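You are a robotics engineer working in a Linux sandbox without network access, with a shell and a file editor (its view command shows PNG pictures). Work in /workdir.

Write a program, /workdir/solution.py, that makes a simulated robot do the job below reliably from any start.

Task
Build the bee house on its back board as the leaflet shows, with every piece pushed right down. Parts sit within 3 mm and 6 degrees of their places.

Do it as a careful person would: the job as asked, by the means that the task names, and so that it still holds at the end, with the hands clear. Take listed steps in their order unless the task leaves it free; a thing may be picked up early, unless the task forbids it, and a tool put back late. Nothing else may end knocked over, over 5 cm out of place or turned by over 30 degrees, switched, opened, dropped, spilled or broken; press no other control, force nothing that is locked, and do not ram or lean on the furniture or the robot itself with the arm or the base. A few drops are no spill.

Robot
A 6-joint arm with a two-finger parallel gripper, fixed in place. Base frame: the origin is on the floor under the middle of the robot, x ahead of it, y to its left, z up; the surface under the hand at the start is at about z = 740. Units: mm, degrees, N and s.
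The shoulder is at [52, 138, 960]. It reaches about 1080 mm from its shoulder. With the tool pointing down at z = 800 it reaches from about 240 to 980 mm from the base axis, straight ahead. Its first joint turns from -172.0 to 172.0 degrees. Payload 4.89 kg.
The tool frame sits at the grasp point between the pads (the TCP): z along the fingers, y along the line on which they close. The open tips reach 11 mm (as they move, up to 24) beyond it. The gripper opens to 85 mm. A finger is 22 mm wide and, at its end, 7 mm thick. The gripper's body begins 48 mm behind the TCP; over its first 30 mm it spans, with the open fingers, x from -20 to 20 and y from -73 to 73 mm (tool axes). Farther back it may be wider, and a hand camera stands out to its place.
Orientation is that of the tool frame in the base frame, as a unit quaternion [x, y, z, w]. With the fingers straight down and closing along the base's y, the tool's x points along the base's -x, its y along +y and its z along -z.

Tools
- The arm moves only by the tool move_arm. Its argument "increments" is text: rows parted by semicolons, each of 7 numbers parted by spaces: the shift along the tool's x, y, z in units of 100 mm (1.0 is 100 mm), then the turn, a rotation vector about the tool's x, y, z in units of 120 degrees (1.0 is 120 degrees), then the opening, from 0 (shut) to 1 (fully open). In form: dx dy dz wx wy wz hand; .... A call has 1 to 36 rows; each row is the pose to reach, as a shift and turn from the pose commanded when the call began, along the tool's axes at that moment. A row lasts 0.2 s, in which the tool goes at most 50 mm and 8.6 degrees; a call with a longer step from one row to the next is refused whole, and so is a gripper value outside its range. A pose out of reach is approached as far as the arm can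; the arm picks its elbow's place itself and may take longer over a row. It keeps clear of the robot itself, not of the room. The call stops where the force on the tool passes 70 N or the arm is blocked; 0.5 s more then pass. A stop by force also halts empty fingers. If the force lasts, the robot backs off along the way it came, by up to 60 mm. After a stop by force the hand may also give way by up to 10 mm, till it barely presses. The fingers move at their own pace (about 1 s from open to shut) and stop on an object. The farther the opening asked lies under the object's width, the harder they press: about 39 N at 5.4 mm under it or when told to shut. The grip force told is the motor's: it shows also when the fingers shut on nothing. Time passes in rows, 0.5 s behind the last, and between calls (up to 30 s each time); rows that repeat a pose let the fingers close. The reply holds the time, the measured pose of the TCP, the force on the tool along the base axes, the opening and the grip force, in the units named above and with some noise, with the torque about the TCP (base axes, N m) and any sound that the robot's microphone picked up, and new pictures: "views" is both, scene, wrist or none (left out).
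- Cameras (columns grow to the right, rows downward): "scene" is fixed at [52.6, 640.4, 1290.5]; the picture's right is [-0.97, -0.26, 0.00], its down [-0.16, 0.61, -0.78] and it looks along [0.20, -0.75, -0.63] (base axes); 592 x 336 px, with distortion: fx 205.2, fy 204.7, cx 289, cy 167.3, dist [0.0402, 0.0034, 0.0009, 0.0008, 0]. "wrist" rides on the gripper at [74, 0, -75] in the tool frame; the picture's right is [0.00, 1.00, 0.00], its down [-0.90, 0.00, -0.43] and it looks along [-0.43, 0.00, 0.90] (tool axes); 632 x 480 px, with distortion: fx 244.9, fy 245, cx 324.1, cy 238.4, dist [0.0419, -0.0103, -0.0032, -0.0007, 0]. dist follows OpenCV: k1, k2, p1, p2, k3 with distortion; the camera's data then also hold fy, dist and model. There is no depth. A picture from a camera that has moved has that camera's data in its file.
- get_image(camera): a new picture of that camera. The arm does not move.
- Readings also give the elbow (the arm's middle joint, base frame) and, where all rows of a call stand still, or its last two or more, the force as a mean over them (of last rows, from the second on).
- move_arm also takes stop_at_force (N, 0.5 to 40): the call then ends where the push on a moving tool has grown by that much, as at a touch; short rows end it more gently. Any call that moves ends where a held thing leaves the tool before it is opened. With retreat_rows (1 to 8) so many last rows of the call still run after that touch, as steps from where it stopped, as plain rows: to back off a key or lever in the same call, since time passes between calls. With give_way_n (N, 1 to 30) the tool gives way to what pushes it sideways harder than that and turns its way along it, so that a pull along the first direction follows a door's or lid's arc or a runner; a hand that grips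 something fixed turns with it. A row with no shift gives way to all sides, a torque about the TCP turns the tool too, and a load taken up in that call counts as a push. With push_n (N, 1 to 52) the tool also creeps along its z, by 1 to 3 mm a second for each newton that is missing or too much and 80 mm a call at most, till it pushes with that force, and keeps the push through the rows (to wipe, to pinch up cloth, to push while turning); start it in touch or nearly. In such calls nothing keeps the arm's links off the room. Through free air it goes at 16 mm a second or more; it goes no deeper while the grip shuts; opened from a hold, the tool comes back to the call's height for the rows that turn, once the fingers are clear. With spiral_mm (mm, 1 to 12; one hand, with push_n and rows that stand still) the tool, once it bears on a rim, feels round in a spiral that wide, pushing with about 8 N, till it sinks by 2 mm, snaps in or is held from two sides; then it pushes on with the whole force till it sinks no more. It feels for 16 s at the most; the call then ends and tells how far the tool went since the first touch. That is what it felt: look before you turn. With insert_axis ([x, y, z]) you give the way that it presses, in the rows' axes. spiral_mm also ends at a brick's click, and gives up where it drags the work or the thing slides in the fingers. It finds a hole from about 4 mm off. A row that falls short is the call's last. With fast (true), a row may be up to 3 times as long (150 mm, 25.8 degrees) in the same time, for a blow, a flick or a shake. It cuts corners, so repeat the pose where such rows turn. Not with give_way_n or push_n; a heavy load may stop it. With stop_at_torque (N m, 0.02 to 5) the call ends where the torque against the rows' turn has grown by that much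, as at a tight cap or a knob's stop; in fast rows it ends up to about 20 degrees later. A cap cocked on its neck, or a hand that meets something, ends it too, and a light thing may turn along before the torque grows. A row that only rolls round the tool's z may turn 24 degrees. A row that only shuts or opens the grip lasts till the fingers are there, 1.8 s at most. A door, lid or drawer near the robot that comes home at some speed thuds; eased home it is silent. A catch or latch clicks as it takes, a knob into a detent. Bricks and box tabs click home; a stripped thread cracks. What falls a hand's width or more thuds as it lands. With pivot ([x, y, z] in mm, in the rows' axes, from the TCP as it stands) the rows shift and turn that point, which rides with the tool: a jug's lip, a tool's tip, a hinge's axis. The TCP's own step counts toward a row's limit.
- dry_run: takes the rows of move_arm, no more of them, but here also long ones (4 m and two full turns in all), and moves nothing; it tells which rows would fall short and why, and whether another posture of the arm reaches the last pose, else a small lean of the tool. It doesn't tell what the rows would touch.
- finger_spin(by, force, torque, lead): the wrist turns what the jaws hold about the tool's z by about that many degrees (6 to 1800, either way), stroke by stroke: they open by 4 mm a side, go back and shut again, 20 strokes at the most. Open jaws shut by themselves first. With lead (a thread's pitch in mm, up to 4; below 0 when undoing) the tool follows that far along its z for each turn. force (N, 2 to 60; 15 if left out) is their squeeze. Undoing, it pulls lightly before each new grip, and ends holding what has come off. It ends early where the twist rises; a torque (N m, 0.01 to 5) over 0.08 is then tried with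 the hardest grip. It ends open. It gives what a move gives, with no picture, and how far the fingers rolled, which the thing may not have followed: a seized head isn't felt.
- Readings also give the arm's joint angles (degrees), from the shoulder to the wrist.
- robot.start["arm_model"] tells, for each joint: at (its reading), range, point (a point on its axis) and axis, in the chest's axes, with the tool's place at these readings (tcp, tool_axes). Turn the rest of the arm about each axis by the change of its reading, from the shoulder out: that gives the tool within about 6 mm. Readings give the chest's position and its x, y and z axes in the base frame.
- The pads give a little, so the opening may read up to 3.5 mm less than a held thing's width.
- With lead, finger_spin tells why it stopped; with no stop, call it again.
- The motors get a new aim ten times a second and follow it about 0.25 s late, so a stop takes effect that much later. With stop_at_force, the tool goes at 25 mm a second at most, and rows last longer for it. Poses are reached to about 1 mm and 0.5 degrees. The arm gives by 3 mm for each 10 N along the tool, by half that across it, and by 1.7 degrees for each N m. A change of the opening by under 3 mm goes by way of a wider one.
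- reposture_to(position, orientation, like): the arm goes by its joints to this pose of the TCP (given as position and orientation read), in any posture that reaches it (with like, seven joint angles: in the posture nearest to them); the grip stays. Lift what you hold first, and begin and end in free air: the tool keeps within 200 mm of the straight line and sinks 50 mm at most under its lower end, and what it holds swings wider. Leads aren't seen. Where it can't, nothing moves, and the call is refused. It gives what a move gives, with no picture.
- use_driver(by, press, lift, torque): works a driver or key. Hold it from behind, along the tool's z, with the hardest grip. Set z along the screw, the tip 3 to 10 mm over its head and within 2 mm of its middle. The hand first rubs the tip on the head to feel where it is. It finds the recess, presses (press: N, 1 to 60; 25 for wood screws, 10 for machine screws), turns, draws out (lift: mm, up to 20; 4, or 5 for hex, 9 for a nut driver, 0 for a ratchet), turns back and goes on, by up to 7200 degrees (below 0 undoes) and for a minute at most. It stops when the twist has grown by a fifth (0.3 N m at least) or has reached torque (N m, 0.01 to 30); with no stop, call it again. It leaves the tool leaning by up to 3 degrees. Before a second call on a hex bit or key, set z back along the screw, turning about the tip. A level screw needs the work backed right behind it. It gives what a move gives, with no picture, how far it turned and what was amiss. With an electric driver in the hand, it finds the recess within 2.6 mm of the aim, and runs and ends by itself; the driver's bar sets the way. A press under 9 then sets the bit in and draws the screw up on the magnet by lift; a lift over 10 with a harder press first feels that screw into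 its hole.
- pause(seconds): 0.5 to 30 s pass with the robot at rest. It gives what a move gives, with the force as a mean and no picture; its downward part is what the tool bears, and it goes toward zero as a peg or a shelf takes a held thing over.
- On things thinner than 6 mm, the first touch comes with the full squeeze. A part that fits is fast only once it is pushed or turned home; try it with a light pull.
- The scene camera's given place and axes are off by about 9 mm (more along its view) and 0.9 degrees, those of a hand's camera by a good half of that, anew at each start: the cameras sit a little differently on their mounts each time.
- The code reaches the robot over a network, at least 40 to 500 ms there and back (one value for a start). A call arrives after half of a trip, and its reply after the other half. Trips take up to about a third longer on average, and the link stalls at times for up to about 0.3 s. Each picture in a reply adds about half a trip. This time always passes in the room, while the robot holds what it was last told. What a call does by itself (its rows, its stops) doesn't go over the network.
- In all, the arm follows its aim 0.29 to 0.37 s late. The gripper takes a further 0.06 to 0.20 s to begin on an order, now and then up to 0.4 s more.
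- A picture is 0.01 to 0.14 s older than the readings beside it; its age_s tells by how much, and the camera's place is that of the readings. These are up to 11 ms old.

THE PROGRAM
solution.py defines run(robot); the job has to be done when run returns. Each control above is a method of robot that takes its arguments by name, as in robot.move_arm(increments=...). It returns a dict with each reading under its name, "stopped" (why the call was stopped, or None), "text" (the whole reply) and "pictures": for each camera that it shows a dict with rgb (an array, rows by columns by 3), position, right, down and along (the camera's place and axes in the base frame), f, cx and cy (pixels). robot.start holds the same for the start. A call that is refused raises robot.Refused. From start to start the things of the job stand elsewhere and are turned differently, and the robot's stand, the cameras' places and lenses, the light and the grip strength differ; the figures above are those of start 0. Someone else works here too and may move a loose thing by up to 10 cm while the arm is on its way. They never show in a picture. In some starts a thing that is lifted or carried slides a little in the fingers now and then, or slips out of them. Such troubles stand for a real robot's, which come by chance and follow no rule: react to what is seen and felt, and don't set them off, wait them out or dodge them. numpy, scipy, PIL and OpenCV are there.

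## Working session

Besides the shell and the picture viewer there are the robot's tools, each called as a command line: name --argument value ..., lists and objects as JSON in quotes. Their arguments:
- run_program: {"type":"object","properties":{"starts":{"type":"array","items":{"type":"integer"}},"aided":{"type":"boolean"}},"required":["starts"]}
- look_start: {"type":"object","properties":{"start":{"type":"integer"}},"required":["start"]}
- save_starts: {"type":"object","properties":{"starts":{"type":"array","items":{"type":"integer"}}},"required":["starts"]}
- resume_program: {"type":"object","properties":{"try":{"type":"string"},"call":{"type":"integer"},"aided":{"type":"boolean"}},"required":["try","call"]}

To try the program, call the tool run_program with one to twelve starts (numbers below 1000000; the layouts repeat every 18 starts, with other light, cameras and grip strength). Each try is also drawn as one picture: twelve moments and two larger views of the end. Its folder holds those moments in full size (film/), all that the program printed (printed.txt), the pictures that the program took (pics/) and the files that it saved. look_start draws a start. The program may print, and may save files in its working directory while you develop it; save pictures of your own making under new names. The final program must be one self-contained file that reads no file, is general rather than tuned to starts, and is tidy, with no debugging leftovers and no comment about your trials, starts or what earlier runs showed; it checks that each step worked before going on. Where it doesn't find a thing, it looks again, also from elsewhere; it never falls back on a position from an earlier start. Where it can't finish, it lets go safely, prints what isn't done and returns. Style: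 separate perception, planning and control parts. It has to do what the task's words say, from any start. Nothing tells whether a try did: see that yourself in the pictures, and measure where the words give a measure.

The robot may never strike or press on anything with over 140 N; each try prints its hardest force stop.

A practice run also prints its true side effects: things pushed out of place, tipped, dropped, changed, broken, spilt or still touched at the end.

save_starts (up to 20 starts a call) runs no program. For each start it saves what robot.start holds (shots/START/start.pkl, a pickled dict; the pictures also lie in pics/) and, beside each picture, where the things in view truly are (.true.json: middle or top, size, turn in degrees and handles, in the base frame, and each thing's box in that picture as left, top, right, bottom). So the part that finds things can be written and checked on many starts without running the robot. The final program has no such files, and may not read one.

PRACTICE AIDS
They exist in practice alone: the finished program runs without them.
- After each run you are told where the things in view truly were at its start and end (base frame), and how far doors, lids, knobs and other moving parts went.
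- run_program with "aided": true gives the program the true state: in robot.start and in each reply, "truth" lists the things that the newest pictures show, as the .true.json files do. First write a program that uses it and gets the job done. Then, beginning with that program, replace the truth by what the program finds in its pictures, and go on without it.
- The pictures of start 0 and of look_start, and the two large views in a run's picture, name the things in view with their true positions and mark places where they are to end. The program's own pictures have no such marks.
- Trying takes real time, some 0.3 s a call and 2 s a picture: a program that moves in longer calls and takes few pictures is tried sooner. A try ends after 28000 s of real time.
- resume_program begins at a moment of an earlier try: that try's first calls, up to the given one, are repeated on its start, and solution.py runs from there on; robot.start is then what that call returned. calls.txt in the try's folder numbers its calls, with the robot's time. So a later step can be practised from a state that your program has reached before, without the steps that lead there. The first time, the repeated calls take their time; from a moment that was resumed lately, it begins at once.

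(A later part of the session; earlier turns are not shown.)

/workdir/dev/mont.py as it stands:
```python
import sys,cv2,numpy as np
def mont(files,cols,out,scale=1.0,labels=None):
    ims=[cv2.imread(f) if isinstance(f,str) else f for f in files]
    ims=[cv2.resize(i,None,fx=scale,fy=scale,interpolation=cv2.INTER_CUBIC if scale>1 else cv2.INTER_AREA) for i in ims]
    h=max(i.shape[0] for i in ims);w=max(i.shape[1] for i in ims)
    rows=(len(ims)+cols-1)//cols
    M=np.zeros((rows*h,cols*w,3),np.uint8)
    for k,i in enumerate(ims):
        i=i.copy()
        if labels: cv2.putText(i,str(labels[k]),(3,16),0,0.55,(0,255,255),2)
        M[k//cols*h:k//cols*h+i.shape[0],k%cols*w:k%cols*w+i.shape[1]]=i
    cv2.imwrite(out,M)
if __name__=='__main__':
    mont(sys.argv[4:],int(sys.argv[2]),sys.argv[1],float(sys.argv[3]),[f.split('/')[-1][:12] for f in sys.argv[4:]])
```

```bash
cd /workdir; cat src/35_scene.py src/40_plan.py
```

```text
# ======================================================================================
# Perception: what is where
# ======================================================================================

NOMINAL_TABLE = 740.0
WORKPLACE = ((280, -720), (1120, 880))


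class Scene:
    """All that is known about the things on the table."""

    def __init__(self):
        self.table = NOMINAL_TABLE
        self.back = None
        self.fitted = {}        # by step name, the pieces that are in the house
        self.loose = []
        self.fixtures = []      # the rack and the leaflet
        self.trodden = []       # places where things have stood, and where there is table therefore

    @property
    def house(self):
        return [self.back, *self.fitted.values()]

    @property
    def bodies(self):
        return self.house + self.loose + self.fixtures

    @property
    def ceiling(self):
        """A height at which the hand and its load pass over everything but the leaflet."""
        return max([self.table + HOUSE_HEIGHT] + [body.hull()[:, 2].max() for body in self.loose]) + 20

    def carrier(self, step):
        return next(body for body in self.house if body.shape is step.carrier)

    def place(self, step):
        return self.carrier(step).frame @ step.place

    def missing(self, held=None):
        """How many pieces of each shape are not accounted for."""
        counts = collections.Counter(PIECES)
        counts.subtract(body.shape for body in self.bodies + [held] if body)
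        return +counts

    def find_back_board(self, views):
        found = find_standing(views, Patch(*WORKPLACE), self.table, {BACK: 1}, least=0.3)
        self.back = found[0] if found else None

    def calibrate(self, views):
        """Fits the camera's mount and the table's height to views of the back board from all round."""
        fit(views, [self.back], reaches=(6, 4, 3, 2, 2), calibrate=True)
        self.table = self.back.frame[2, 3]
        return self.back.quality > GOOD_MATCH

    def find_all(self, views):
        found = find_standing(views, Patch(*WORKPLACE), self.table, {**PIECES, RACK: 1}, [self.back])
        self.loose = [body for body in found if body.shape is not RACK]
        self.fixtures = [body for body in found if body.shape is RACK]
        self.fixtures += filter(None, [find_leaflet(views, self.back, self.table)])
        self.trodden = [body.middle[:2] for body in found + [self.back]]

    def shows(self, views, body, also=(), freedom=ON_TABLE, least=GOOD_MATCH):
        """Tells whether the views show a body about where it is known to be; if so, refines its pose."""
        trial = Body(body.shape, body.frame)
        fit(views, [trial], [other for other in self.bodies + list(also) if other is not body], freedom)
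        body.evidence, body.quality = trial.evidence, trial.quality
        if trial.quality > least:
            body.frame = trial.frame
        return trial.quality > least

    def gone(self, views, body):
        """Tells whether the views should show a body clearly, and don't."""
        solids = solids_of(self.bodies)
        edges = [each for each in (Edges(view, body, solids, 4) for view in views) if each.count]
        total = sum(each.weights.sum() for each in edges)
        near = sum(each.weights @ ((each.trust > 0) & (np.abs(each.offsets) < 2)) for each in edges)
        return total > 0.3 * body.shape.weights.sum() and near < 0.5 * total

    def follow_house(self, views, also=()):
        """Refines the pose of the house, and tells whether the views show it."""
        before = self.back.frame
        if not self.shows(views, self.back, also, least=0.55):
            return False
        for body in self.fitted.values():
            body.frame = self.back.frame @ inverse(before) @ body.frame
        return True

    def find_house(self, views, patch, also=()):
        """Finds the house after it was moved, and tells whether it did."""
        around = [body for body in self.loose if not self.gone(views, body)] + list(also)
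        home = flat_pose(0, -115, self.table) @ inverse(self.back.frame)
        model = [Body(body.shape, home @ body.frame) for body in self.house]
        best, merit = None, 0.55
        for motion in outline_guesses(patch, views, model, 360, {})[:5]:
            trial = [Body(body.shape, motion @ body.frame) for body in model]
            for reaches in ((6, 4), (3, 2)):
                before = trial[0].frame
                fit(views, trial[:1], trial + around, reaches=reaches)
                for body in trial[1:]:
                    body.frame = trial[0].frame @ inverse(before) @ body.frame
            if trial[0].quality > merit:
                best, merit = trial, trial[0].quality
        for body, found in zip(self.house, best or ()):
            body.frame = found.frame
        return best is not None

    def update(self, views, patch, held=None):
        """Checks the things that the views show, and looks in the patch for those that are missing."""
        also = [held] if held else []
        if not self.follow_house(views, also) and self.back.evidence > 150:
            self.find_house(views, Patch.around(self.back.middle, 300, 2.0), also)
        for group in (self.loose, self.fixtures):
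            for body in [body for body in group if body.shape is not LEAFLET and patch.holds(body.middle)]:
                if not self.shows(views_of(views, body), body, also) and body.evidence > 40:
                    group.remove(body)
        wanted = self.missing(held)
        wanted[RACK] = 1 - sum(body.shape is RACK for body in self.fixtures)
        for body in find_standing(views, patch, self.table, +wanted, self.bodies):
            (self.fixtures if body.shape is RACK else self.loose).append(body)

    def find_strays(self, views, patch):
        """Looks in the patch for missing pieces that have fallen over, on the table or on other things."""
        floors = [(patch, 0, ON_TABLE, {})]
        for body in [self.back] + [body for body in self.fixtures if body.shape is RACK]:
            if patch.holds(body.middle, 100):
                heights = [RACK.height] if body.shape is RACK else [
                    BACK_THICKNESS, BACK_THICKNESS + PEG_HEIGHT, *([46, HOUSE_HEIGHT] if self.fitted else [])]
                top, spectra = Patch.around(body.middle, 170), {}
                floors += [(top, height, ANY_POSE, spectra) for height in heights]
        for area, height, freedom, spectra in floors:
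            for shape, count in self.missing().items():
                matches = find_fallen(views, area, self.table + height, shape, self.bodies, freedom, spectra)
                self.loose += best_apart(matches, self.bodies, count)


def measure_hold(view, piece, hold):
    """The pose of a held piece in the tool's frame, starting from the expected one, or None."""
    axes = np.kron(np.eye(2), view.tool[:3, :3])
    along = np.abs(hold[:3, 2])         # one view tells little of a shift along the fingers or a tube's spin
    spin = (2, 3, 2) * (1 - along * (piece.shape in ROUND and piece.shape is not LOG))
    steady, sliding = axes @ np.diag([3, 1, 0, *spin]), axes @ np.diag([5, 1, 5, *(spin * (1, 3, 1))])
    first, second = Body(piece.shape, view.tool @ hold), Body(piece.shape, view.tool @ hold)
    fit([view], [first], freedom=steady)
    fit([view], [second], freedom=sliding, reaches=(8, 5, 3, 2, 2))
    if first.quality > 0.68 and np.linalg.norm(first.middle - second.middle) < 3:
        return inverse(view.tool) @ first.frame
    slides = [view.tool @ shifted(about(15 * UP, turn((0, 1, 0), tilt)), (x, 0, z)) @ hold
              for tilt in range(-42, 43, 3) for x in range(-15, 16, 2) for z in range(-9, 24, 2)]
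    trials = [first, second]
    for index in np.argsort(-best_poses([view], piece.shape, slides, blur=2.0))[:30:5]:
        trials.append(Body(piece.shape, slides[index]))
        fit([view], trials[-1:], freedom=sliding)
    best = max(trials, key=lambda trial: trial.quality + 0.03 * (trial is first))
    return inverse(view.tool) @ best.frame if best.quality > 0.5 else None


# ======================================================================================
# Planning
# ======================================================================================

DOWN = np.diag([-1.0, 1.0, -1.0])       # the tool pointing down, with the camera on the robot's side
ARM_AXIS = np.array([60.0, 0.0, 960.0])  # the first joint's axis, at the height of the shoulder
ARM_OFFSET, ARM_LENGTH, WRIST_LINK, HAND_LENGTH = 134.4, 817.0, 100.0, 242.0
ROOMY = 4.0                             # a clearance that needs no improving


def arm_bearing(position, approach):
    """The first joint's angle for a tool at this position whose z is approach."""
    wrist = position - HAND_LENGTH * approach - ARM_AXIS
    return np.degrees(np.arctan2(wrist[1], wrist[0]) - np.arcsin(min(ARM_OFFSET / np.hypot(*wrist[:2]), 1)))


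def arm_posture(tool):
    """How far the arm is stretched (mm), and the last joint's angle."""
    across = turn(UP, arm_bearing(tool[:3, 3], tool[:3, 2]))[:, 1]
    link = unit(np.cross(across, tool[:3, 2]))
    forearm_end = tool[:3, 3] - HAND_LENGTH * tool[:3, 2] + WRIST_LINK * link - ARM_AXIS - ARM_OFFSET * across
    return np.linalg.norm(forearm_end), np.degrees(np.arctan2(-link @ tool[:3, 1], link @ tool[:3, 0]))


def reachable(tool, margin=8.0):
    stretch, roll = arm_posture(tool)
    return 200 < stretch < ARM_LENGTH - margin and abs(roll) < 165


def lean_of(tool):
    return angle_between(tool[:3, 2], -UP)


def tool_pose(position, yaw=0.0, lean=(0, 0, 0)):
    """The tool pointing down, turned by yaw and then leant by a rotation vector."""
    return pose(turn(lean, 1) @ turn(UP, yaw) @ DOWN, position)


def line(start, goal, stride, swing=7.5):
    """Evenly spaced poses from start to goal, rolling the way that the last joint allows."""
    def settings(tool):
        lean = unit(np.cross(-UP, tool[:3, 2])) * lean_of(tool)
        yaw = yaw_of(turn(lean, -1) @ tool[:3, :3] @ DOWN)
        return np.r_[tool[:3, 3], lean, wrap(arm_bearing(tool[:3, 3], tool[:3, 2]) - yaw)]

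    def between(share):
        now = first + share * (last - first)
        return tool_pose(now[:3], arm_bearing(now[:3], turn(now[3:6], 1) @ -UP) - now[6], now[3:6])

    first, last = settings(start), settings(goal)
    for count in itertools.count(max(1, int(np.ceil(np.linalg.norm((last - first)[:3]) / stride)))):
        poses = [between(share) for share in np.linspace(0, 1, count + 1)]
        if all(np.linalg.norm(rotation_vector(a[:3, :3].T @ b[:3, :3])) < swing for a, b in zip(poses, poses[1:])):
            return poses[1:]


def clearance(points, solids, table, enough=ROOMY):
    """The least distance, up to enough, from the points to the solids and the table."""
    least = min(enough, points[:, 2].min() - table)
    low, high = points.min(axis=0), points.max(axis=0)
    for solid in solids:
        if np.linalg.norm(solid.centre - np.clip(solid.centre, low, high)) < solid.radius + least:
            near = points[np.abs(points - solid.centre).max(axis=1) < solid.radius + enough]
            least = min(least, solid.distance(near).min(initial=enough))
    return least


def hand_clearance(tool, gap, solids, table, enough=ROOMY):
    return clearance(apply(tool, hand_points(round(gap))), solids, table, enough)


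def raised(tool, load, height):
    """The tool's pose, raised till no point of the hand or the load (tool frame) is under the height."""
    lowest = apply(tool, np.vstack([hand_points(0)[::7], load]))[:, 2].min()
    return shifted(tool, max(height - lowest, 0) * UP)


def route(start, goal, load, scene, stride):
    """Poses that lead from start to goal over everything on the table and round the leaflet."""
    ceiling = scene.ceiling
    tall = solids_of(body for body in scene.fixtures if body.shape is LEAFLET)
    points = np.vstack([hand_points(FULL_GAP)[::3], load])
    first, last = raised(start, load, ceiling), raised(goal, load, ceiling)
    for back in range(0, 301, 50):
        corners = [start, first, *(shifted(end, (-back, 0, 0)) for end in (first, last) if back), last, goal]
        legs = [line(a, b, stride) for a, b in zip(corners, corners[1:])]
        across = [raised(tool, load, ceiling) for leg in legs[1:-1] for tool in leg]
        room = [clearance(apply(tool, points), tall, -np.inf, 20) for tool in [first, last] + across]
        if min(room) >= min(room[:2]) - 1:
            break
    return legs[0] + across + legs[-1]


def viewpoint(target, distance, scene, load, yaw=0.0, pitch=0.0):
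    """A pose in reach, pitched further forward if need be, from which the camera sees the target."""
    outward = turn(UP, arm_bearing(target, -UP))
    sight = np.array([76.0, 0, -80]) + distance * unit(np.array([-0.22, 0, 1]))
    tall = solids_of(body for body in scene.fixtures if body.shape is LEAFLET)
    for more in range(0, 51, 5):
        axes = turn(outward[:, 1], -more) @ turn(UP, yaw) @ turn((0, 1, 0), -pitch) @ DOWN
        tool = raised(pose(axes, target - axes @ sight), load, scene.ceiling)
        if reachable(tool) and hand_clearance(tool, FULL_GAP, tall, scene.table, 15) >= 15:
            return tool
    return None


# A grasp: the tool's pose in the piece's frame, the width between the pads, and how much is against it.
Grasp = collections.namedtuple("Grasp", "hold width cost")


def closing_lines(piece):
    """The level directions along which the fingers can close on a piece, with its width there."""
    shape, axes = piece.shape, piece.frame[:3, :3].T
    if shape in ROUND and abs(axes[2, 2]) > 0.9:
        lines = [(turn(axes[2], yaw) @ axes[0], shape.width) for yaw in range(0, 180, 15)]
    elif shape in ROUND:
        lines = [(unit(np.cross(axes[2], UP)), shape.width)]
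    else:
        sizes = (shape.length, shape.width, shape.height)[:2 if shape is RIDGE else 3]
        lines = [(axis, size) for axis, size in zip(axes, sizes) if abs(axis[2]) < 0.5 and size < 65]
    return [(sign * axis, width) for axis, width in lines for sign in (1, -1)]


def grasps_on(piece, leans):
    """Grasps from above; leans are the hand's turns about the line of closing."""
    shape, axes, to_piece, grasps = piece.shape, piece.frame[:3, :3].T, inverse(piece.frame), []
    for closing, width in closing_lines(piece):
        # Across the line of closing, the piece's own axes: the one nearer to level, and the one nearer to up.
        first = axes[2] if abs(axes[2] @ closing) < 0.5 else axes[0]
        level, up = sorted((first, np.cross(first, closing)), key=lambda axis: abs(axis[2]))
        up = up * np.sign(up[2])
        long, tall = np.ptp(piece.hull() @ np.c_[level, up], axis=0) / 2
        if shape is CONE:
            spots = [(apply(piece.frame, shape.ball[0]) + rise * up, 0.1 * abs(rise)) for rise in (0, 3)]
        else:
            depths = (15, 10, 6) if tall > 20 else (tall - 2, tall - 5, tall - 8)
            reach = max(long - 10, 0) * (shape not in ROUND or abs(axes[2] @ level) > 0.9)
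            spots = [(piece.middle + shift * level + (tall - depth) * up, 0.03 * abs(shift) + 0.1 * (depths[0] - depth))
                     for shift in np.linspace(-reach, reach, 2 * int(np.ceil(reach / 9)) + 1) for depth in depths]
        for lean in leans:
            approach = turn(closing, lean) @ -up
            rotation = np.c_[np.cross(closing, approach), closing, approach]
            grasps += [Grasp(to_piece @ pose(rotation, spot - (finger_tip(width) - 8) * approach), width,
                             cost + 0.05 * abs(lean)) for spot, cost in spots]
    return sorted(grasps, key=lambda grasp: grasp.cost)


def awkwardness(tool):
    """A small cost that keeps the camera on the robot's side of the hand."""
    return 0.6 * (1 + tool[..., 0, 0])


def best_opening(tool, openings, solids, table, wanted):
    """Of the openings (each with its cost), the best for the hand at this pose, and its whole cost."""
    if lean_of(tool) > 56 or not (reachable(tool) and reachable(shifted(tool, 85 * UP), 2)):
        return np.inf, None
    options = []
    for gap, cost in openings:
        room = hand_clearance(tool, min(gap, FULL_GAP), solids, table, wanted)
        options.append((cost + 0.5 * (wanted - room) ** 2 if room > 0.5 else np.inf, min(gap, FULL_GAP)))
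        if room >= wanted:
            break
    return min(options)


# A transfer: a grasp, the opening before it, the pose that the piece goes to, and the opening there.
Transfer = collections.namedtuple("Transfer", "grasp open_gap goal free_gap cost")


def plan_transfer(piece, goals, leans, scene, most_lean=56):
    """The best way to take a piece and to put it at one of the goals, or None."""
    goals, solids, own = np.array(goals), solids_of(scene.bodies, piece), piece.solids()
    best, least, places = None, np.inf, {}
    for grasp in grasps_on(piece, leans):
        take, puts = piece.frame @ grasp.hold, goals @ grasp.hold
        upright = (-puts[:, 2, 2] > np.cos(np.radians(most_lean))) & (np.abs(puts[:, 2, 1]) < 0.15)
        costs = np.where(upright, grasp.cost + awkwardness(take) + awkwardness(puts), np.inf)
        if costs.min() > least - 0.1 or np.isinf(costs.min()):
            continue
        openings = [(grasp.width + spare, cost) for spare, cost in ((24, 0), (16, 0.2), (11, 0.8), (7, 2))]
        cost, open_gap = best_opening(take, openings, solids + own, scene.table, ROOMY)
        openings = [(grasp.width + spare, cost) for spare, cost in ((10, 0), (6, 0.3), (3.5, 0.8))]
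        for index in np.argsort(costs)[:24]:
            if costs[index] + cost >= least:
                break
            key = np.round(puts[index] + 0.0123, 1).tobytes()
            if key not in places:
                places[key] = best_opening(puts[index], openings, solids, scene.table, 2.5)
            if costs[index] + cost + places[key][0] < least:
                least = costs[index] + cost + places[key][0]
                best = Transfer(grasp, open_gap, goals[index], places[key][1], least)
    return best


def free_spots(piece, scene, avoid):
    """Roomy places on the table, well within reach, the best for the piece first."""
    outline = cv2.convexHull(np.array(scene.trodden, np.float32))[:, 0].astype(float)
    spots = np.mgrid[300:900:25, -700:900:25, 0:1].reshape(3, -1).T + 0.0
    stretch = np.linalg.norm(spots[:, :2] - ARM_AXIS[:2], axis=1)
    spots = spots[(stretch > 380) & (stretch < 780) & (Solid.prism(outline, -99, 99).distance(spots) < -10)]
    spots[:, 2] = scene.table
    room = np.min([np.linalg.norm(spots[:, :2] - spot[:2], axis=1) for spot in avoid]
                  + [solid.distance(np.c_[spots[:, :2], np.full(len(spots), min(solid.centre[2], scene.table + 30))])
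                     for solid in solids_of(scene.bodies, piece)], axis=0)
    costs = np.linalg.norm(spots - piece.middle, axis=1) + 8 * np.maximum(piece.shape.length / 2 + 60 - room, 0)
    return spots[np.argsort(costs)[:24:4]]


def plan_fitting(piece, step, scene, leans=(0,)):
    """The best way to put a piece straight into the house, or None."""
    if turns_needed(piece.shape, piece.frame):
        return None
    goals = [scene.place(step) @ twin for twin in twins(piece.shape)]
    return plan_transfer(piece, goals, leans, scene, max(leans) + 4)


def plan_staging(piece, scene, avoid):
    """The best way to set a piece down where it is easier to take, and nearer to standing, or None."""
    shape, solids = piece.shape, solids_of(scene.bodies, piece)
    turns = max(turns_needed(shape, piece.frame) - 1, 0)
    rests = [rest @ twin for rest in resting_poses(shape) if turns_needed(shape, rest) == turns
             for twin in twins(shape) if shape not in ROUND or twin[0, 0] > 0.99]
    for spot in free_spots(piece, scene, avoid):
        goals = [flat_pose(*spot, yaw) @ rest for rest in rests for yaw in range(0, 360, 30)]
        goals = [goal for goal in goals if clearance(Body(shape, goal).hull(), solids, -np.inf, 15) >= 15]
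        plan = plan_transfer(piece, goals, (*range(-50, 51, 10), -45, 45), scene) if goals else None
        if plan:
            return plan
    return None
```

```bash
cd /workdir; cat src/50_arm.py dev/job1.py dev/trace.py dev/lib.py dev/build.py
```

```text
# ======================================================================================
# Control
# ======================================================================================

class Arm:
    """Moves the tool through poses of the base frame, and keeps the newest readings."""

    def __init__(self, robot):
        self.robot, self.mount = robot, Mount()
        self.read(robot.start)
        self.aim, self.opening = self.tool, FULL_GAP        # what the robot was last told

    def read(self, reply):
        self.reply, self.gap = reply, reply["finger_gap"]
        self.tool = pose(Rotation.from_quat(reply["orientation"]).as_matrix(), reply["position"])

    def follow(self, poses, views="none", **options):
        """Goes through the poses, and tells whether it came to the last one."""
        for first in range(0, len(poses), 36):
            part = poses[first:first + 36]
            steps = [inverse(self.aim) @ frame for frame in part]
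            rows = [(*step[:3, 3] / 100, *rotation_vector(step[:3, :3]) / 120, self.opening / FULL_GAP)
                    for step in steps]
            text = "; ".join(" ".join(f"{value:.5f}" for value in row) for row in rows)
            self.read(self.robot.move_arm(increments=text, views=views, **options))
            cut_short = bool(self.reply["stopped"]) or "out of reach" in self.reply["text"]
            self.aim = self.tool if cut_short or "push_n" in options else part[-1]
            if cut_short:
                return False
        return True

    def move(self, *goals, stride=45.0, **options):
        """Goes along straight lines through the goals, easing off at each."""
        poses = [self.aim]
        for goal in goals:
            poses += line(poses[-1], goal, stride)
            if np.linalg.norm((poses[-1] - poses[-2])[:3, 3]) > 15:
                poses[-1:] = line(poses[-2], goal, 15)
        return self.follow(poses[1:], **options)

    def offset(self, goal):
        """The aim that brings the measured tool to the goal, given how the arm stands off now."""
        return pose(goal[:3, :3] @ self.tool[:3, :3].T @ self.aim[:3, :3], (goal + self.aim - self.tool)[:3, 3])

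    def trim(self, goal, within=0.35, **options):
        """Corrects the pose till the measured tool is at the goal."""
        for _ in range(4):
            miss = inverse(goal) @ self.tool
            if np.linalg.norm(miss[:3, 3]) < within and np.linalg.norm(rotation_vector(miss[:3, :3])) < within:
                break
            if not self.move(self.offset(goal), stride=5, **options):
                return False
        return True

    def grip(self, opening):
        self.opening = float(np.clip(opening, 0, FULL_GAP))
        self.follow([self.aim])

    def look(self):
        self.follow([self.aim], views="wrist")
        return View(self.reply, self.tool, self.mount)

def view_pose(target, distance, yaw=0.0, pitch=0.0):
    rot = tool_pose((0,0,0), yaw, turn(UP, yaw) @ (0, -pitch, 0))[:3,:3]
    sight = unit(np.array([-0.22, 0, 1.0]))
    return pose(rot, target - rot @ (np.array([76, 0, -80]) + distance * sight))

def run(robot):
    arm = Arm(robot); table = 740
    views = []
    for x, pitch, ys in ((430, -8, range(-500, 701, 200)), (740, 0, range(700, -501, -200))):
        for y in ys:
            T = tool_pose((x, y, 1000), 0, (0, -pitch, 0))
            while not reachable(T): T = shifted(T, (-10, 0, 0))
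            arm.move(T); views.append(arm.look())
    calibrate_on_fingers(views)
    P = Patch((280, -700), (1080, 850))
    B = find_standing(views, P, table, {BACK: 1, BLOCK: 1}, least=0.3)
    back = B[0]
    for yaw, pitch in ((0, 20), (0, -12), (80, 0), (130, 5), (-60, 5), (-120, 0)):
        T = view_pose(back.middle, 260, yaw, pitch)
        if reachable(T): arm.move(T); views.append(arm.look())
    fit(views, B, reaches=(6, 4, 3, 2, 2), calibrate=True)
    table = back.frame[2, 3]
    B += find_standing(views, P, table, {k: n for k, n in KIT.items() if k not in (BACK, BLOCK)}, B)
    note('found', len(B), table, arm.mount.correction[:3, 3], back.frame[:3, 3], yaw_of(back.frame))
    placed = []
    safe = table + 145
    def at(T, z): return pose(T[:3, :3], (*T[:2, 3], z))
    arm.move(at(arm.aim, 950))
    for step in house_plan():
        note('=====', step.name)
        best = None
        for piece in B:
            if piece.shape is step.shape and piece not in placed:
                solids = [s for b in B if b is not piece for s in b.solids()]
                goals = [back.frame @ step.place @ t for t in twins(step.shape)]
                plan = plan_transfer(piece, goals, upright_grasps(step.shape), solids, table)
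                if plan and (best is None or plan.cost < best[1].cost): best = piece, plan
        if best is None: note('no plan'); continue
        piece, plan = best
        take = piece.frame @ plan.grasp.hold
        note('plan', piece.frame[:3, 3], plan.grasp.hold[:3, 3], plan.open_gap, plan.free_gap, plan.cost)
        arm.opening = FULL_GAP
        arm.move(at(take, safe)); v1 = arm.look()
        fit([v1], [piece], B); note('look1', piece.frame[:3, 3], yaw_of(piece.frame), piece.quality)
        arm.opening = plan.open_gap
        arm.move(at(piece.frame @ plan.grasp.hold, table + 55 + 35), stride=15); v2 = arm.look()
        old = piece.frame
        fit([v1, v2], [piece], B); note('look2', piece.frame[:3, 3], yaw_of(piece.frame), piece.quality)
        if not piece.shape.symmetry: piece.frame = pose(old[:3, :3], piece.frame[:3, 3])
        take = piece.frame @ plan.grasp.hold
        arm.move(arm.offset(take), stride=8, stop_at_force=8); arm.trim(take)
        arm.grip(0)
        note('take', take[:3, 3], 'tool', arm.tool[:3, 3])
        hold = inverse(arm.tool) @ piece.frame
        hold[1, 3] = 0
        arm.move(at(arm.aim, safe), stride=20)
        v = arm.look(); piece.frame = arm.tool @ hold
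        fit([v], [piece], [], ANY_POSE); h2 = inverse(arm.tool) @ piece.frame
        note('in hand', hold[:3, 3], h2[:3, 3], rotation_vector(h2[:3, :3] @ hold[:3, :3].T), piece.quality)
        hold = inverse(plan.grasp.hold); hold[:3, 3] = (inverse(take) @ pose(None, piece.frame[:3, 3] * 0 + (take @ inverse(plan.grasp.hold))[:3, 3]))[:3, 3]
        hold[0, 3] = h2[0, 3] if False else hold[0, 3]
        rel = inverse(back.frame) @ plan.goal
        put = plan.goal @ inverse(hold)
        arm.move(at(put, safe), stride=30); v = arm.look()
        piece.frame = arm.tool @ hold
        old = back.frame; fit([v], [back], B); note('back', (back.frame - old)[:3, 3], yaw_of(back.frame) - yaw_of(old), back.quality)
        fit([v], [piece], [], ANY_POSE); h2 = inverse(arm.tool) @ piece.frame
        note('in hand', hold[:3, 3], h2[:3, 3], rotation_vector(h2[:3, :3] @ hold[:3, :3].T), piece.quality)
        goal = back.frame @ rel; put = goal @ inverse(hold)
        entry = {TUBE: 46, CONE: 18}.get(step.shape, 40) - step.place[2, 3]
        aside = back.frame[:3, :3] @ step.aside
        arm.move(arm.offset(shifted(put, aside + (0, 0, 62))), stride=8)
        arm.move(arm.offset(shifted(put, aside + (0, 0, entry + 4))), stride=8, stop_at_force=6)
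        arm.trim(shifted(put, (0, 0, entry + 3)), stop_at_force=6)
        note('over', (arm.tool - put)[:3, 3]); v = arm.look()
        arm.move(arm.offset(shifted(put, (0, 0, -3))), stride=3, stop_at_force=6)
        note('down1', (arm.tool - put)[:3, 3])
        high = (arm.tool - put)[2, 3]
        if high > entry - 4:
            arm.follow([arm.aim] * 3, push_n=20, spiral_mm=4); note('spiral', (arm.tool - put)[:3, 3])
        for force in (10, 20, 35):
            arm.follow([arm.aim] * 5, push_n=force); note('push', force, (arm.tool - put)[:3, 3])
        arm.look()
        arm.grip(plan.free_gap)
        arm.move(at(arm.aim, table + 110), stride=8); arm.opening = FULL_GAP
        arm.move(at(arm.aim, safe)); v = arm.look()
        piece.frame = goal; placed.append(piece)
        fit([v], [piece], B, ANY_POSE); d = inverse(goal) @ piece.frame
        note('placed', d[:3, 3], rotation_vector(d[:3, :3]), piece.quality)
        piece.frame = goal


import pickle as _pk, time as _time
class _Traced:
    def __init__(s, r):
        s.r = r; s.start = r.start; s.Refused = r.Refused; s.log = [r.start]; s.f = open('trace.txt', 'w'); s.n = 0
        s.pk = open('log.pks', 'wb'); _pk.dump(r.start, s.pk)
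    def __getattr__(s, name):
        def call(**kw):
            rep = getattr(s.r, name)(**kw); s.n += 1
            opts = {k: v for k, v in kw.items() if k not in ('increments', 'views', 'camera')}
            rows = kw.get('increments', '').split(';')
            extra = [l for l in rep['text'].split('\n') if l.split(':')[0] not in ('time', 'position', 'orientation', 'ft_force', 'mean force', 'ft_torque', 'finger_gap', 'grasp_force', 'joint angles', 'elbow', 'chest position', 'chest axes', "joints allow a turn about the tool's z of")]
            s.f.write(f"{s.n} t={rep.get('time')} {name[:4]} n={len(rows)} {opts} p={rep.get('position')} F={rep.get('ft_force')} gap={rep.get('finger_gap')} g={rep.get('grasp_force')} {rep.get('stopped') or ''} {' | '.join(extra)[:300]}\n"); s.f.flush()
            d = dict(rep); d['n'] = s.n; _pk.dump(d, s.pk); s.pk.flush()
            return rep
        return call
_run = run
def note(*a):
    _T.f.write('   # ' + ' '.join(str(x) for x in a) + '\n'); _T.f.flush()
def run(robot):
    global _T
    np.set_printoptions(precision=2, suppress=True, linewidth=200)
    _T = _Traced(robot)
    try: _run(_T)
    except Exception:
        import traceback; note(traceback.format_exc()); print(traceback.format_exc()[-600:])
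import glob,pickle,sys,time
sys.path.insert(0,'/workdir/dev')
for _f in sorted(glob.glob('/workdir/src/*.py')): exec(compile(open(_f).read(),_f,'exec'))
from mont import mont
np.set_printoptions(precision=2,suppress=True,linewidth=200)
def toolof(r): return pose(Rotation.from_quat(r['orientation']).as_matrix(),r['position'])
def load(path):
    L=pickle.load(open(glob.glob(path+'/log.pkl')[0],'rb'));m=Mount()
    return L,[View(r,toolof(r),m) for r in L[1:] if 'wrist' in r['pictures']],m
def draw(view,bodies,others=(),s=2,crop=None):
    im=cv2.resize(np.ascontiguousarray(view.rgb[:,:,::-1]),None,fx=s,fy=s,interpolation=cv2.INTER_CUBIC)
    S=[x for b in list(bodies)+list(others) for x in b.solids()]
    for b in bodies:
        P=visible_edges(view,b,S)[0]
        for q in view.project(P): cv2.circle(im,tuple(int(v) for v in np.round((q+.5)*s-.5)),1,(0,255,0) if b.quality>0.5 else (0,0,255),-1)
    if crop: im=im[crop[2]*s:crop[3]*s,crop[0]*s:crop[1]*s]
    return im
SH={'bee house back board':BACK,**{s.name:s for s in PIECES}}
def truth_bodies(T):
    out=[]
    for t in T:
        if t['name'] not in SH: continue
        s=SH[t['name']];f=flat_pose(*t['centre'][:2],t['foot_top_z'][0],t['yaw'])
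        if s is BACK: f=f@flat_pose(0,-115,0)
        out.append(Body(s,f))
    return out
def loadp(path):
    f=open(glob.glob(path+'/log.pks')[0],'rb');L=[]
    while True:
        try: L.append(pickle.load(f))
        except Exception: break
    return L
def getview(L,n,m): return View(L[n],toolof(L[n]),m)
def pics(L): return [i for i,r in enumerate(L) if i and 'wrist' in r.get('pictures',{})]
def calib(L,n=20,ns=14):
    m=Mount();V=[getview(L,i,m) for i in pics(L)[:n]]
    calibrate_on_fingers(V[:ns])
    B=[b for b in truth_bodies(L[0]['truth'])]
    fit(V,B,reaches=(6,4,3,2,2),calibrate=True)
    return m,V,B
import glob,sys
open('/workdir/solution.py','w').write(''.join(open(f).read() for f in sorted(glob.glob('/workdir/src/*.py')))+''.join(open(f).read() for f in sys.argv[1:]))
```

```bash
cd /workdir; cat dev/t2.py dev/t8.py; sed -n 1,140p runs/008_start23/trace.txt | cut -c1-260; ls runs/008_start23 runs/008_start23/film
```

```text
exec(open('dev/lib.py').read())
ims=[]
for s in map(int,sys.argv[1:]):
    L,V,m=load(f'runs/005_start{s}')
    calibrate_on_fingers(V[:14])
    P=Patch((280,-700),(1080,850))
    t=time.time()
    B=find_standing(V[:14],P,740,{BACK:1},least=0.3);t1=time.time()
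    print(s,[(b.shape.name,round(b.quality,2)) for b in B])
    fit(V,B,reaches=(6,4,3,2,2),calibrate=True);t2=time.time()
    table=B[0].frame[2,3];print('  ',m.correction[:3,3],rotation_vector(m.correction[:3,:3]),table)
    B+=find_standing(V,P,table,{**PIECES,RACK:1},B);t3=time.time()
    fit(V,B,reaches=(3,2),calibrate=True);t4=time.time();table=B[0].frame[2,3]
    lf=find_leaflet(V,B[0],table);t5=time.time()
    print('  ',m.correction[:3,3],rotation_vector(m.correction[:3,:3]),table,len(B),'t',round(t1-t),round(t2-t1),round(t3-t2),round(t4-t3),round(t5-t4),lf and (lf.frame[:3,3],yaw_of(lf.frame)))
    print('  ',' '.join(f'{b.shape.name[:5]}:{b.quality:.2f}' for b in B))
    for T in truth_bodies(L[0]['truth']):
        d=min([np.linalg.norm(b.middle-T.middle) for b in B if b.shape is T.shape]+[99])
        if d>1.5: print('   MISS',T.shape.name,T.middle,d)
    if lf: lf.quality=1;ims.append(draw(V[14],[lf]+B,s=1))
    pickle.dump((m.correction,[(b.shape.name,b.frame) for b in B+[lf] if b]),open(f'dev/world{s}.pkl','wb'))
mont(ims,3,f'dev/a{sys.argv[1]}.png')
exec(open('dev/lib.py').read())
import json
NAMES={s.name:s for s in list(PIECES)+[BACK,RACK,LEAFLET]}
def scene_of(s):
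    sc=Scene();S=pickle.load(open(f'shots/{s}/start.pkl','rb'))
    try:
        B=[Body(NAMES[n],f) for n,f in pickle.load(open(f'dev/world{s+18}.pkl','rb'))[1]]
    except Exception: B=[]
    T={}
    for f in glob.glob(f'shots/{s}/pics/*.true.json'):
        for t in json.load(open(f))['things']: T[tuple(t['centre'])]=t
    for b in truth_bodies(T.values()):
        if not any(np.linalg.norm(b.middle-x.middle)<5 for x in B): B.append(b)
    sc.back=[b for b in B if b.shape is BACK][0];sc.table=sc.back.frame[2,3]
    sc.fixtures=[b for b in B if b.shape in(RACK,LEAFLET)];sc.loose=[b for b in B if b.shape in PIECES]
    sc.trodden=[b.middle[:2] for b in B if b.shape is not LEAFLET]
    return sc
def desc(p,piece):
    t=piece.frame@p.grasp.hold
    return f"c{p.cost:.1f}/o{p.open_gap-p.grasp.width:.0f}/f{p.free_gap-p.grasp.width:.0f}/x{p.grasp.hold[0,3]:.0f}/z{p.grasp.hold[2,3]:.0f}"+(f"/L{lean_of(t):.0f}" if lean_of(t)>1 else '')
if __name__=='__main__':
  for s in map(int,sys.argv[1:]):
    sc=scene_of(s);out=[];t0=time.time()
    for st in leaflet_steps():
        c=[b for b in sc.loose if b.shape is st.shape]
        if not c:
            sc.fitted[st.name]=Body(st.shape,sc.place(st));continue
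        P=[(plan_fitting(b,st,sc),b) for b in c];P=[x for x in P if x[0]]
        w=''
        if not P:
            b=c[0];p=plan_staging(b,sc,[])
            if not p: out.append(f'{st.name}:NONE{b.middle.round()}y{yaw_of(b.frame):.0f}');sc.loose.remove(b);sc.fitted[st.name]=Body(st.shape,sc.place(st));continue
            w=f'STAGE[{desc(p,b)} {b.middle[:2].round()}->{p.goal[:2,3].round()}]';b.frame=p.goal;P=[(plan_fitting(b,st,sc),b)]
            if not P[0][0]: out.append(st.name+w+'NONE2');sc.loose.remove(b);sc.fitted[st.name]=Body(st.shape,sc.place(st));continue
        p,b=min(P,key=lambda x:x[0].cost)
        if w or p.cost>1.5 or s==3: out.append(f'{st.name}:{w}{desc(p,b)}')
        sc.loose.remove(b);b.frame=p.goal;sc.fitted[st.name]=b
    print(s,f'{time.time()-t0:.0f}s',' '.join(out),flush=True)
1 t=3.2 move n=12 {} p=[429.2, -500.0, 1000.4] F=[-1.1, 0.1, -0.2] gap=85.5 g=0.0  
2 t=4.3 move n=1 {} p=[429.4, -499.8, 1000.4] F=[0.8, 0.1, -0.1] gap=85.5 g=0.1  
3 t=6.7 move n=7 {} p=[429.9, -300.8, 999.7] F=[-0.6, 0.4, -0.6] gap=85.5 g=0.1  
4 t=7.7 move n=1 {} p=[429.9, -301.0, 999.6] F=[0.2, -0.3, 0.2] gap=85.5 g=0.1  
5 t=10.1 move n=7 {} p=[429.1, -99.7, 1000.9] F=[-0.3, -0.3, -0.6] gap=85.5 g=0.0  
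6 t=11.1 move n=1 {} p=[429.1, -99.9, 1000.9] F=[0.6, 0.1, 0.0] gap=85.5 g=0.0  
7 t=13.5 move n=7 {} p=[430.8, 100.5, 1000.1] F=[-0.3, 0.5, 0.3] gap=85.5 g=0.1  
8 t=14.6 move n=1 {} p=[431.0, 100.5, 1000.1] F=[0.5, 0.0, 0.0] gap=85.5 g=0.1  
9 t=16.9 move n=7 {} p=[430.1, 300.9, 1000.0] F=[-1.4, -0.1, -0.4] gap=85.5 g=0.1  
10 t=18.0 move n=1 {} p=[431.1, 301.3, 999.8] F=[-0.2, 0.7, -0.2] gap=85.5 g=0.0  
11 t=20.4 move n=7 {} p=[431.1, 499.3, 1000.4] F=[-0.1, 0.4, -0.3] gap=85.5 g=0.1  
12 t=21.4 move n=1 {} p=[431.1, 499.1, 1000.4] F=[-0.2, -0.2, 0.1] gap=85.5 g=0.1  
13 t=23.8 move n=7 {} p=[431.7, 699.8, 999.9] F=[0.5, -0.2, 0.3] gap=85.5 g=0.1  
14 t=24.8 move n=1 {} p=[431.9, 699.6, 1000.1] F=[0.0, 0.2, 0.2] gap=85.5 g=0.1  
15 t=27.1 move n=6 {} p=[571.2, 700.2, 1000.6] F=[0.0, -0.4, 0.3] gap=85.5 g=0.0  
16 t=28.1 move n=1 {} p=[571.1, 700.3, 1000.8] F=[-0.5, 0.0, 0.2] gap=85.5 g=0.0  
17 t=30.7 move n=8 {} p=[740.1, 498.3, 1001.6] F=[-0.2, 0.2, -0.1] gap=85.5 g=0.0  
18 t=31.7 move n=1 {} p=[740.1, 498.5, 1001.6] F=[0.5, 0.3, 0.5] gap=85.5 g=0.1  
19 t=34.1 move n=7 {} p=[741.3, 299.1, 999.8] F=[0.7, -0.1, 0.2] gap=85.5 g=0.0  
20 t=35.1 move n=1 {} p=[741.2, 299.1, 999.5] F=[0.2, 0.4, 0.3] gap=85.5 g=0.1  
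21 t=37.5 move n=7 {} p=[741.5, 100.7, 1000.9] F=[0.2, 0.7, -1.3] gap=85.5 g=0.1  
22 t=38.5 move n=1 {} p=[741.5, 100.8, 1000.9] F=[0.3, 0.1, 0.9] gap=85.5 g=0.0  
23 t=40.9 move n=7 {} p=[739.9, -101.3, 1000.0] F=[0.5, -0.5, 0.5] gap=85.5 g=0.0  
24 t=41.9 move n=1 {} p=[739.9, -101.1, 1000.1] F=[0.3, 0.9, 0.0] gap=85.5 g=0.2  
25 t=44.3 move n=7 {} p=[740.1, -301.2, 999.5] F=[-0.4, 0.0, 0.0] gap=85.5 g=0.1  
26 t=45.4 move n=1 {} p=[740.2, -301.0, 999.5] F=[0.2, 0.7, 0.7] gap=85.5 g=0.1  
27 t=47.7 move n=7 {} p=[738.6, -501.1, 999.1] F=[-0.1, -0.3, -0.3] gap=85.5 g=0.0  
28 t=48.8 move n=1 {} p=[738.8, -500.8, 999.3] F=[0.0, 0.0, -0.2] gap=85.5 g=0.0  
29 t=76.7 move n=21 {} p=[578.3, 319.3, 920.3] F=[-0.2, 0.5, 0.7] gap=85.5 g=0.0  
30 t=77.7 move n=1 {} p=[578.2, 319.1, 920.1] F=[0.4, -1.2, 0.6] gap=85.5 g=0.0  
31 t=79.9 move n=6 {} p=[675.5, 316.7, 915.2] F=[-0.2, -0.2, 0.1] gap=85.5 g=0.0  
32 t=80.9 move n=1 {} p=[675.0, 317.1, 915.5] F=[0.0, 0.3, 0.5] gap=85.5 g=0.2  
33 t=84.1 move n=11 {} p=[622.5, 338.3, 923.2] F=[-0.2, 0.1, -0.3] gap=85.5 g=0.0  
34 t=85.1 move n=1 {} p=[622.5, 338.4, 923.2] F=[-0.3, -0.1, -0.9] gap=85.5 g=0.0  
35 t=87.4 move n=7 {} p=[616.8, 321.7, 923.8] F=[0.2, 1.0, -0.1] gap=85.5 g=0.1  
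36 t=88.5 move n=1 {} p=[616.8, 321.8, 923.8] F=[0.3, -0.1, 0.0] gap=85.5 g=0.1  
37 t=94.7 move n=26 {} p=[621.5, 314.1, 924.1] F=[-0.2, -0.3, -0.6] gap=85.5 g=0.0  
38 t=95.7 move n=1 {} p=[621.5, 314.1, 924.2] F=[-0.1, 0.3, 0.6] gap=85.5 g=0.0  
39 t=98.4 move n=9 {} p=[610.0, 299.7, 922.9] F=[-0.8, -0.2, 0.1] gap=85.5 g=0.1  
40 t=99.5 move n=1 {} p=[610.0, 299.7, 922.9] F=[-0.2, -0.1, -0.5] gap=85.5 g=0.2  
   # found 19 739.9721133646391 [-4.34  3.62 10.88] [505.54 309.18 739.97] -86.20424190022311
41 t=109.7 move n=2 {} p=[609.3, 300.7, 949.8] F=[-0.1, -0.2, 0.8] gap=85.5 g=0.1  
   # ===== nesting block
   # plan [450.45 131.97 739.97] [ 0.    0.   25.99] 82 68 0.6973508874276175
42 t=113.5 move n=15 {} p=[451.1, 131.9, 886.0] F=[0.1, -0.6, -1.3] gap=85.5 g=0.1  
43 t=114.6 move n=1 {} p=[451.1, 132.1, 885.8] F=[0.0, -0.4, 0.2] gap=85.5 g=0.1  
   # look1 [450.83 131.98 739.97] 154.62326256476533 0.9965349965349966
44 t=116.3 move n=4 {} p=[451.8, 131.3, 831.1] F=[-0.1, 0.3, -0.5] gap=82.3 g=0.0  
45 t=117.4 move n=1 {} p=[451.7, 131.3, 831.2] F=[-0.7, -0.4, -0.2] gap=82.3 g=0.2  
   # look2 [450.87 132.06 739.97] 154.6362400618401 0.9610187110187111
46 t=121.0 move n=9 {'stop_at_force': 8} p=[450.3, 132.9, 764.5] F=[-0.7, -0.2, 0.2] gap=82.3 g=0.0  
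47 t=122.0 move n=1 {} p=[451.0, 131.8, 765.6] F=[0.8, 0.4, 0.4] gap=82.3 g=0.1  
48 t=123.0 move n=1 {} p=[450.8, 131.9, 766.7] F=[-0.1, -0.6, 0.7] gap=82.3 g=0.1  
49 t=124.1 move n=1 {} p=[450.8, 131.9, 765.6] F=[0.7, -0.2, -0.3] gap=82.3 g=0.1  
50 t=125.1 move n=1 {} p=[451.4, 132.2, 766.5] F=[-0.5, 1.1, 0.1] gap=82.3 g=0.1  
51 t=127.4 move n=1 {} p=[451.2, 132.2, 766.5] F=[0.4, 0.1, 0.1] gap=58.2 g=38.6  
   # take [450.87 132.06 765.96] tool [451.2 132.2 766.5]
52 t=129.6 move n=7 {} p=[451.5, 132.7, 886.2] F=[-0.5, 0.8, -1.0] gap=58.2 g=38.5  
53 t=130.6 move n=1 {} p=[451.5, 132.7, 885.9] F=[-0.4, 0.4, -1.3] gap=58.2 g=38.8  
   # in hand [ 0.3   0.   26.53] [ 0.7  -0.22 26.28] [0.25 0.45 0.06] 0.5489941596365996
54 t=135.1 move n=17 {} p=[552.1, 311.7, 884.1] F=[0.0, 0.5, -1.1] gap=58.2 g=37.8  
55 t=136.1 move n=1 {} p=[552.0, 311.8, 884.1] F=[-0.5, -0.4, -0.6] gap=58.2 g=38.6  
   # back [0.06 0.48 0.  ] -0.09906784086092557 0.8682777399591556
   # in hand [ 0.    0.   25.99] [ 0.25  0.05 26.89] [-0.62  0.65  0.06] 0.7188106011635425
56 t=138.2 move n=5 {} p=[554.6, 313.1, 847.2] F=[-0.2, 0.6, -1.1] gap=58.2 g=38.2  
57 t=140.5 move n=5 {'stop_at_force': 6} p=[552.9, 313.2, 810.0] F=[-0.4, 0.0, -1.3] gap=58.2 g=38.3  
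58 t=141.5 move n=1 {'stop_at_force': 6} p=[552.3, 311.9, 808.6] F=[0.0, 0.0, -0.9] gap=58.2 g=38.7  
59 t=142.6 move n=1 {'stop_at_force': 6} p=[553.2, 313.9, 809.3] F=[-0.8, 0.2, -0.7] gap=58.2 g=38.4  
60 t=143.6 move n=1 {'stop_at_force': 6} p=[553.7, 311.9, 808.9] F=[-0.2, 0.4, -0.5] gap=58.2 g=38.1  
61 t=144.6 move n=1 {'stop_at_force': 6} p=[552.2, 313.0, 809.0] F=[0.4, 0.6, -0.7] gap=58.2 g=38.7  
   # over [-0.8   0.28 25.04]
62 t=145.7 move n=1 {} p=[552.2, 313.1, 809.2] F=[-0.2, -0.9, -0.8] gap=58.2 g=38.3  
63 t=148.7 move n=10 {'stop_at_force': 6} p=[553.8, 312.5, 784.7] F=[-1.3, 0.0, 1.8] gap=58.2 g=38.3 stopped in row 10: the force on the tool changed by as much as was asked; the commanded pose now lies on the row's line, as far along as the tool got stopped i
   # down1 [ 0.8  -0.22  0.74]
64 t=150.5 move n=5 {'push_n': 10} p=[553.8, 312.6, 784.7] F=[0.0, -0.1, 5.9] gap=58.2 g=38.1  
   # push 10 [ 0.8  -0.12  0.74]
65 t=152.3 move n=5 {'push_n': 20} p=[553.9, 312.6, 784.6] F=[-6.0, -0.6, 19.1] gap=58.2 g=38.7  
   # push 20 [ 0.9  -0.12  0.64]
66 t=154.2 move n=5 {'push_n': 35} p=[554.2, 312.7, 781.6] F=[-5.2, -1.5, 31.8] gap=58.2 g=38.9  
   # push 35 [ 1.2  -0.02 -2.36]
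67 t=155.2 move n=1 {} p=[554.3, 312.7, 781.6] F=[-5.3, -0.8, 32.2] gap=58.2 g=39.0  
68 t=157.3 move n=1 {} p=[554.6, 312.9, 781.6] F=[0.2, 0.4, -0.4] gap=68.5 g=0.1  
69 t=160.0 move n=9 {} p=[553.8, 312.6, 835.8] F=[0.5, 0.0, -0.2] gap=68.5 g=0.1  
70 t=161.4 move n=3 {} p=[554.8, 312.4, 871.8] F=[-0.3, 0.6, 0.1] gap=85.4 g=0.0  
71 t=162.4 move n=1 {} p=[554.9, 312.4, 871.8] F=[-0.6, 0.1, -0.6] gap=85.4 g=0.1  
   # placed [0.78 1.37 0.58] [-0.12 -0.63 -0.17] 0.9695079695079695
   # ===== bamboo tube 1
   # plan [482.1  -42.68 739.97] [ 0.  0. 55.] 41.6 27.6 0.0012505080325414975
72 t=166.7 move n=15 {} p=[480.0, -42.8, 871.3] F=[1.2, 0.5, -0.3] gap=85.4 g=0.0  
73 t=167.7 move n=1 {} p=[480.0, -42.7, 871.3] F=[0.1, 0.6, 0.7] gap=85.4 g=0.1  
   # look1 [481.98 -42.67 739.97] -0.13857750100564536 0.9346846846846847
74 t=169.5 move n=4 {} p=[480.7, -43.9, 816.8] F=[-0.2, 0.5, -0.9] gap=41.6 g=0.0  
75 t=170.5 move n=1 {} p=[480.8, -43.9, 816.9] F=[0.4, 0.9, 0.0] gap=41.6 g=0.0  
   # look2 [481.97 -42.32 739.97] 0.19184264483558847 0.9042792792792793
76 t=172.3 move n=3 {'stop_at_force': 8} p=[481.1, -41.0, 793.7] F=[0.5, 0.0, -0.1] gap=41.6 g=0.2  
77 t=173.4 move n=1 {} p=[482.5, -41.9, 794.6] F=[0.4, -0.9, -0.1] gap=41.6 g=0.1  
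78 t=174.4 move n=1 {} p=[481.4, -42.3, 794.9] F=[0.5, -0.9, -0.1] gap=41.6 g=0.1  
79 t=175.4 move n=1 {} p=[481.6, -42.2, 795.8] F=[-0.4, -0.2, 0.6] gap=41.6 g=0.1  
80 t=176.5 move n=1 {} p=[483.0, -42.9, 794.7] F=[0.4, -0.5, 0.8] gap=41.6 g=0.1  
81 t=178.3 move n=1 {} p=[483.0, -42.9, 794.8] F=[-0.4, -0.3, -0.2] gap=17.6 g=38.7  
   # take [481.97 -42.32 794.97] tool [483.  -42.9 794.8]
82 t=180.1 move n=5 {} p=[482.9, -43.4, 871.1] F=[-1.7, -0.5, 0.2] gap=17.6 g=38.5  
83 t=181.2 move n=1 {} p=[483.0, -43.4, 871.1] F=[0.2, 0.0, 0.6] gap=17.6 g=39.0  
   # in hand [ 1.14  0.   54.82] [-0.26  0.01 55.01] [ 0.   -1.01  0.01] 0.9446494464944649
84 t=185.1 move n=15 {} p=[538.1, 353.8, 870.5] F=[0.1, -0.9, -0.1] gap=17.6 g=39.0  
85 t=186.2 move n=1 {} p=[538.4, 353.5, 870.7] F=[-1.0, 0.5, -0.4] gap=17.6 g=38.5  
   # back [ 1.31 -0.76  0.  ] 0.03289977239442976 0.8025302530253023
   # in hand [ 0.  0. 55.] [-0.51 -0.25 55.17] [ 0.13 -0.78 -0.  ] 0.9630996309963099
86 t=187.4 move n=1 {} p=[538.4, 353.7, 875.9] F=[-1.0, 0.5, 0.5] gap=17.6 g=39.2  
87 t=189.4 move n=4 {'stop_at_force': 6} p=[539.0, 352.5, 844.4] F=[0.9, 0.3, -0.7] gap=17.6 g=38.4  
88 t=190.5 move n=1 {'stop_at_force': 6} p=[539.7, 353.0, 843.8] F=[-0.6, 0.1, 0.2] gap=17.6 g=38.8  
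89 t=191.5 move n=1 {'stop_at_force': 6} p=[538.9, 352.7, 843.5] F=[0.4, -0.3, -0.9] gap=17.6 g=39.0  
90 t=192.5 move n=1 {'stop_at_force': 6} p=[538.9, 352.8, 843.5] F=[0.4, -0.4, 0.8] gap=17.6 g=39.0  
91 t=193.6 move n=1 {'stop_at_force': 6} p=[538.9, 352.7, 844.5] F=[0.8, 0.7, 0.2] gap=17.6 g=39.2  
   # over [-0.2  -0.38 31.53]
92 t=194.6 move n=1 {} p=[538.9, 352.7, 844.5] F=[-0.2, -0.4, 0.4] gap=17.6 g=38.2  
93 t=197.6 move n=12 {'stop_at_force': 6} p=[539.8, 354.2, 818.6] F=[-0.4, 0.2, -0.1] gap=17.6 g=38.4 stopped in row 11: the force on the tool changed by as much as was asked; the commanded pose now lies on the row's line, as far along as the tool got stopped 
   # down1 [0.7  1.12 5.63]
94 t=199.4 move n=5 {'push_n': 10} p=[539.8, 354.4, 818.5] F=[-1.7, -0.8, 9.6] gap=17.6 g=38.6  
   # push 10 [0.7  1.32 5.53]
95 t=201.2 move n=5 {'push_n': 20} p=[540.1, 354.4, 818.2] F=[-3.5, -1.2, 17.6] gap=17.6 g=38.9  
   # push 20 [1.   1.32 5.23]
96 t=203.1 move n=5 {'push_n': 35} p=[540.9, 354.7, 810.1] F=[-0.7, -3.1, 25.6] gap=17.1 g=39.0  
   # push 35 [ 1.8   1.62 -2.87]
97 t=204.1 move n=1 {} p=[540.9, 354.8, 810.1] F=[-1.8, -4.1, 25.5] gap=17.1 g=38.3  
98 t=206.5 move n=1 {} p=[540.9, 354.8, 810.2] F=[-0.3, 0.2, 0.1] gap=27.9 g=0.1  
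99 t=208.3 move n=5 {} p=[539.2, 355.3, 838.4] F=[0.1, -0.2, -0.3] gap=27.9 g=0.1  
100 t=209.7 move n=3 {} p=[539.1, 354.2, 873.2] F=[0.8, 0.1, -0.3] gap=85.2 g=0.2  
101 t=210.8 move n=1 {} p=[539.2, 354.3, 873.3] F=[0.6, -0.5, 0.0] gap=85.2 g=0.1  
   # placed [ 0.3   0.75 -4.53] [-0.86  5.64 -0.3 ] 0.4425287356321837
   # ===== bamboo tube 2
   # plan [632.45 -73.7  739.97] [ 0.  0. 55.] 41.6 27.6 0.0012732632726885295
102 t=214.3 move n=12 {} p=[632.0, -74.0, 872.7] F=[-0.6, -0.2, 1.0] gap=85.2 g=0.1  
103 t=215.3 move n=1 {} p=[632.0, -73.7, 872.9] F=[0.8, -0.3, 0.7] gap=85.2 g=0.1  
   # look1 [632.15 -73.33 739.97] -0.2975160181809483 0.876126126126126
104 t=217.1 move n=4 {} p=[631.5, -72.9, 818.0] F=[-0.5, -0.3, -0.3] gap=41.4 g=0.0  
105 t=218.1 move n=1 {} p=[631.6, -73.0, 818.2] F=[-0.2, 0.0, 0.2] gap=41.4 g=0.1  
   # look2 [632.11 -73.51 739.97] -0.6815719902382364 0.8682432432432431
106 t=220.0 move n=3 {'stop_at_force': 8} p=[632.2, -73.8, 793.7] F=[-0.6, 0.5, 0.5] gap=41.4 g=0.0  
107 t=221.0 move n=1 {} p=[632.2, -73.2, 795.2] F=[0.2, -0.2, 0.4] gap=41.4 g=0.1  
runs/008_start23:
calls.txt
film
film.png
log.pks
pics
printed.txt
solution.py
trace.txt

runs/008_start23/film:
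00_0s.png
01_27s.png
02_95s.png
03_131s.png
04_163s.png
05_233s.png
06_289s.png
07_400s.png
08_497s.png
09_615s.png
10_843s.png
11_929s.png
```

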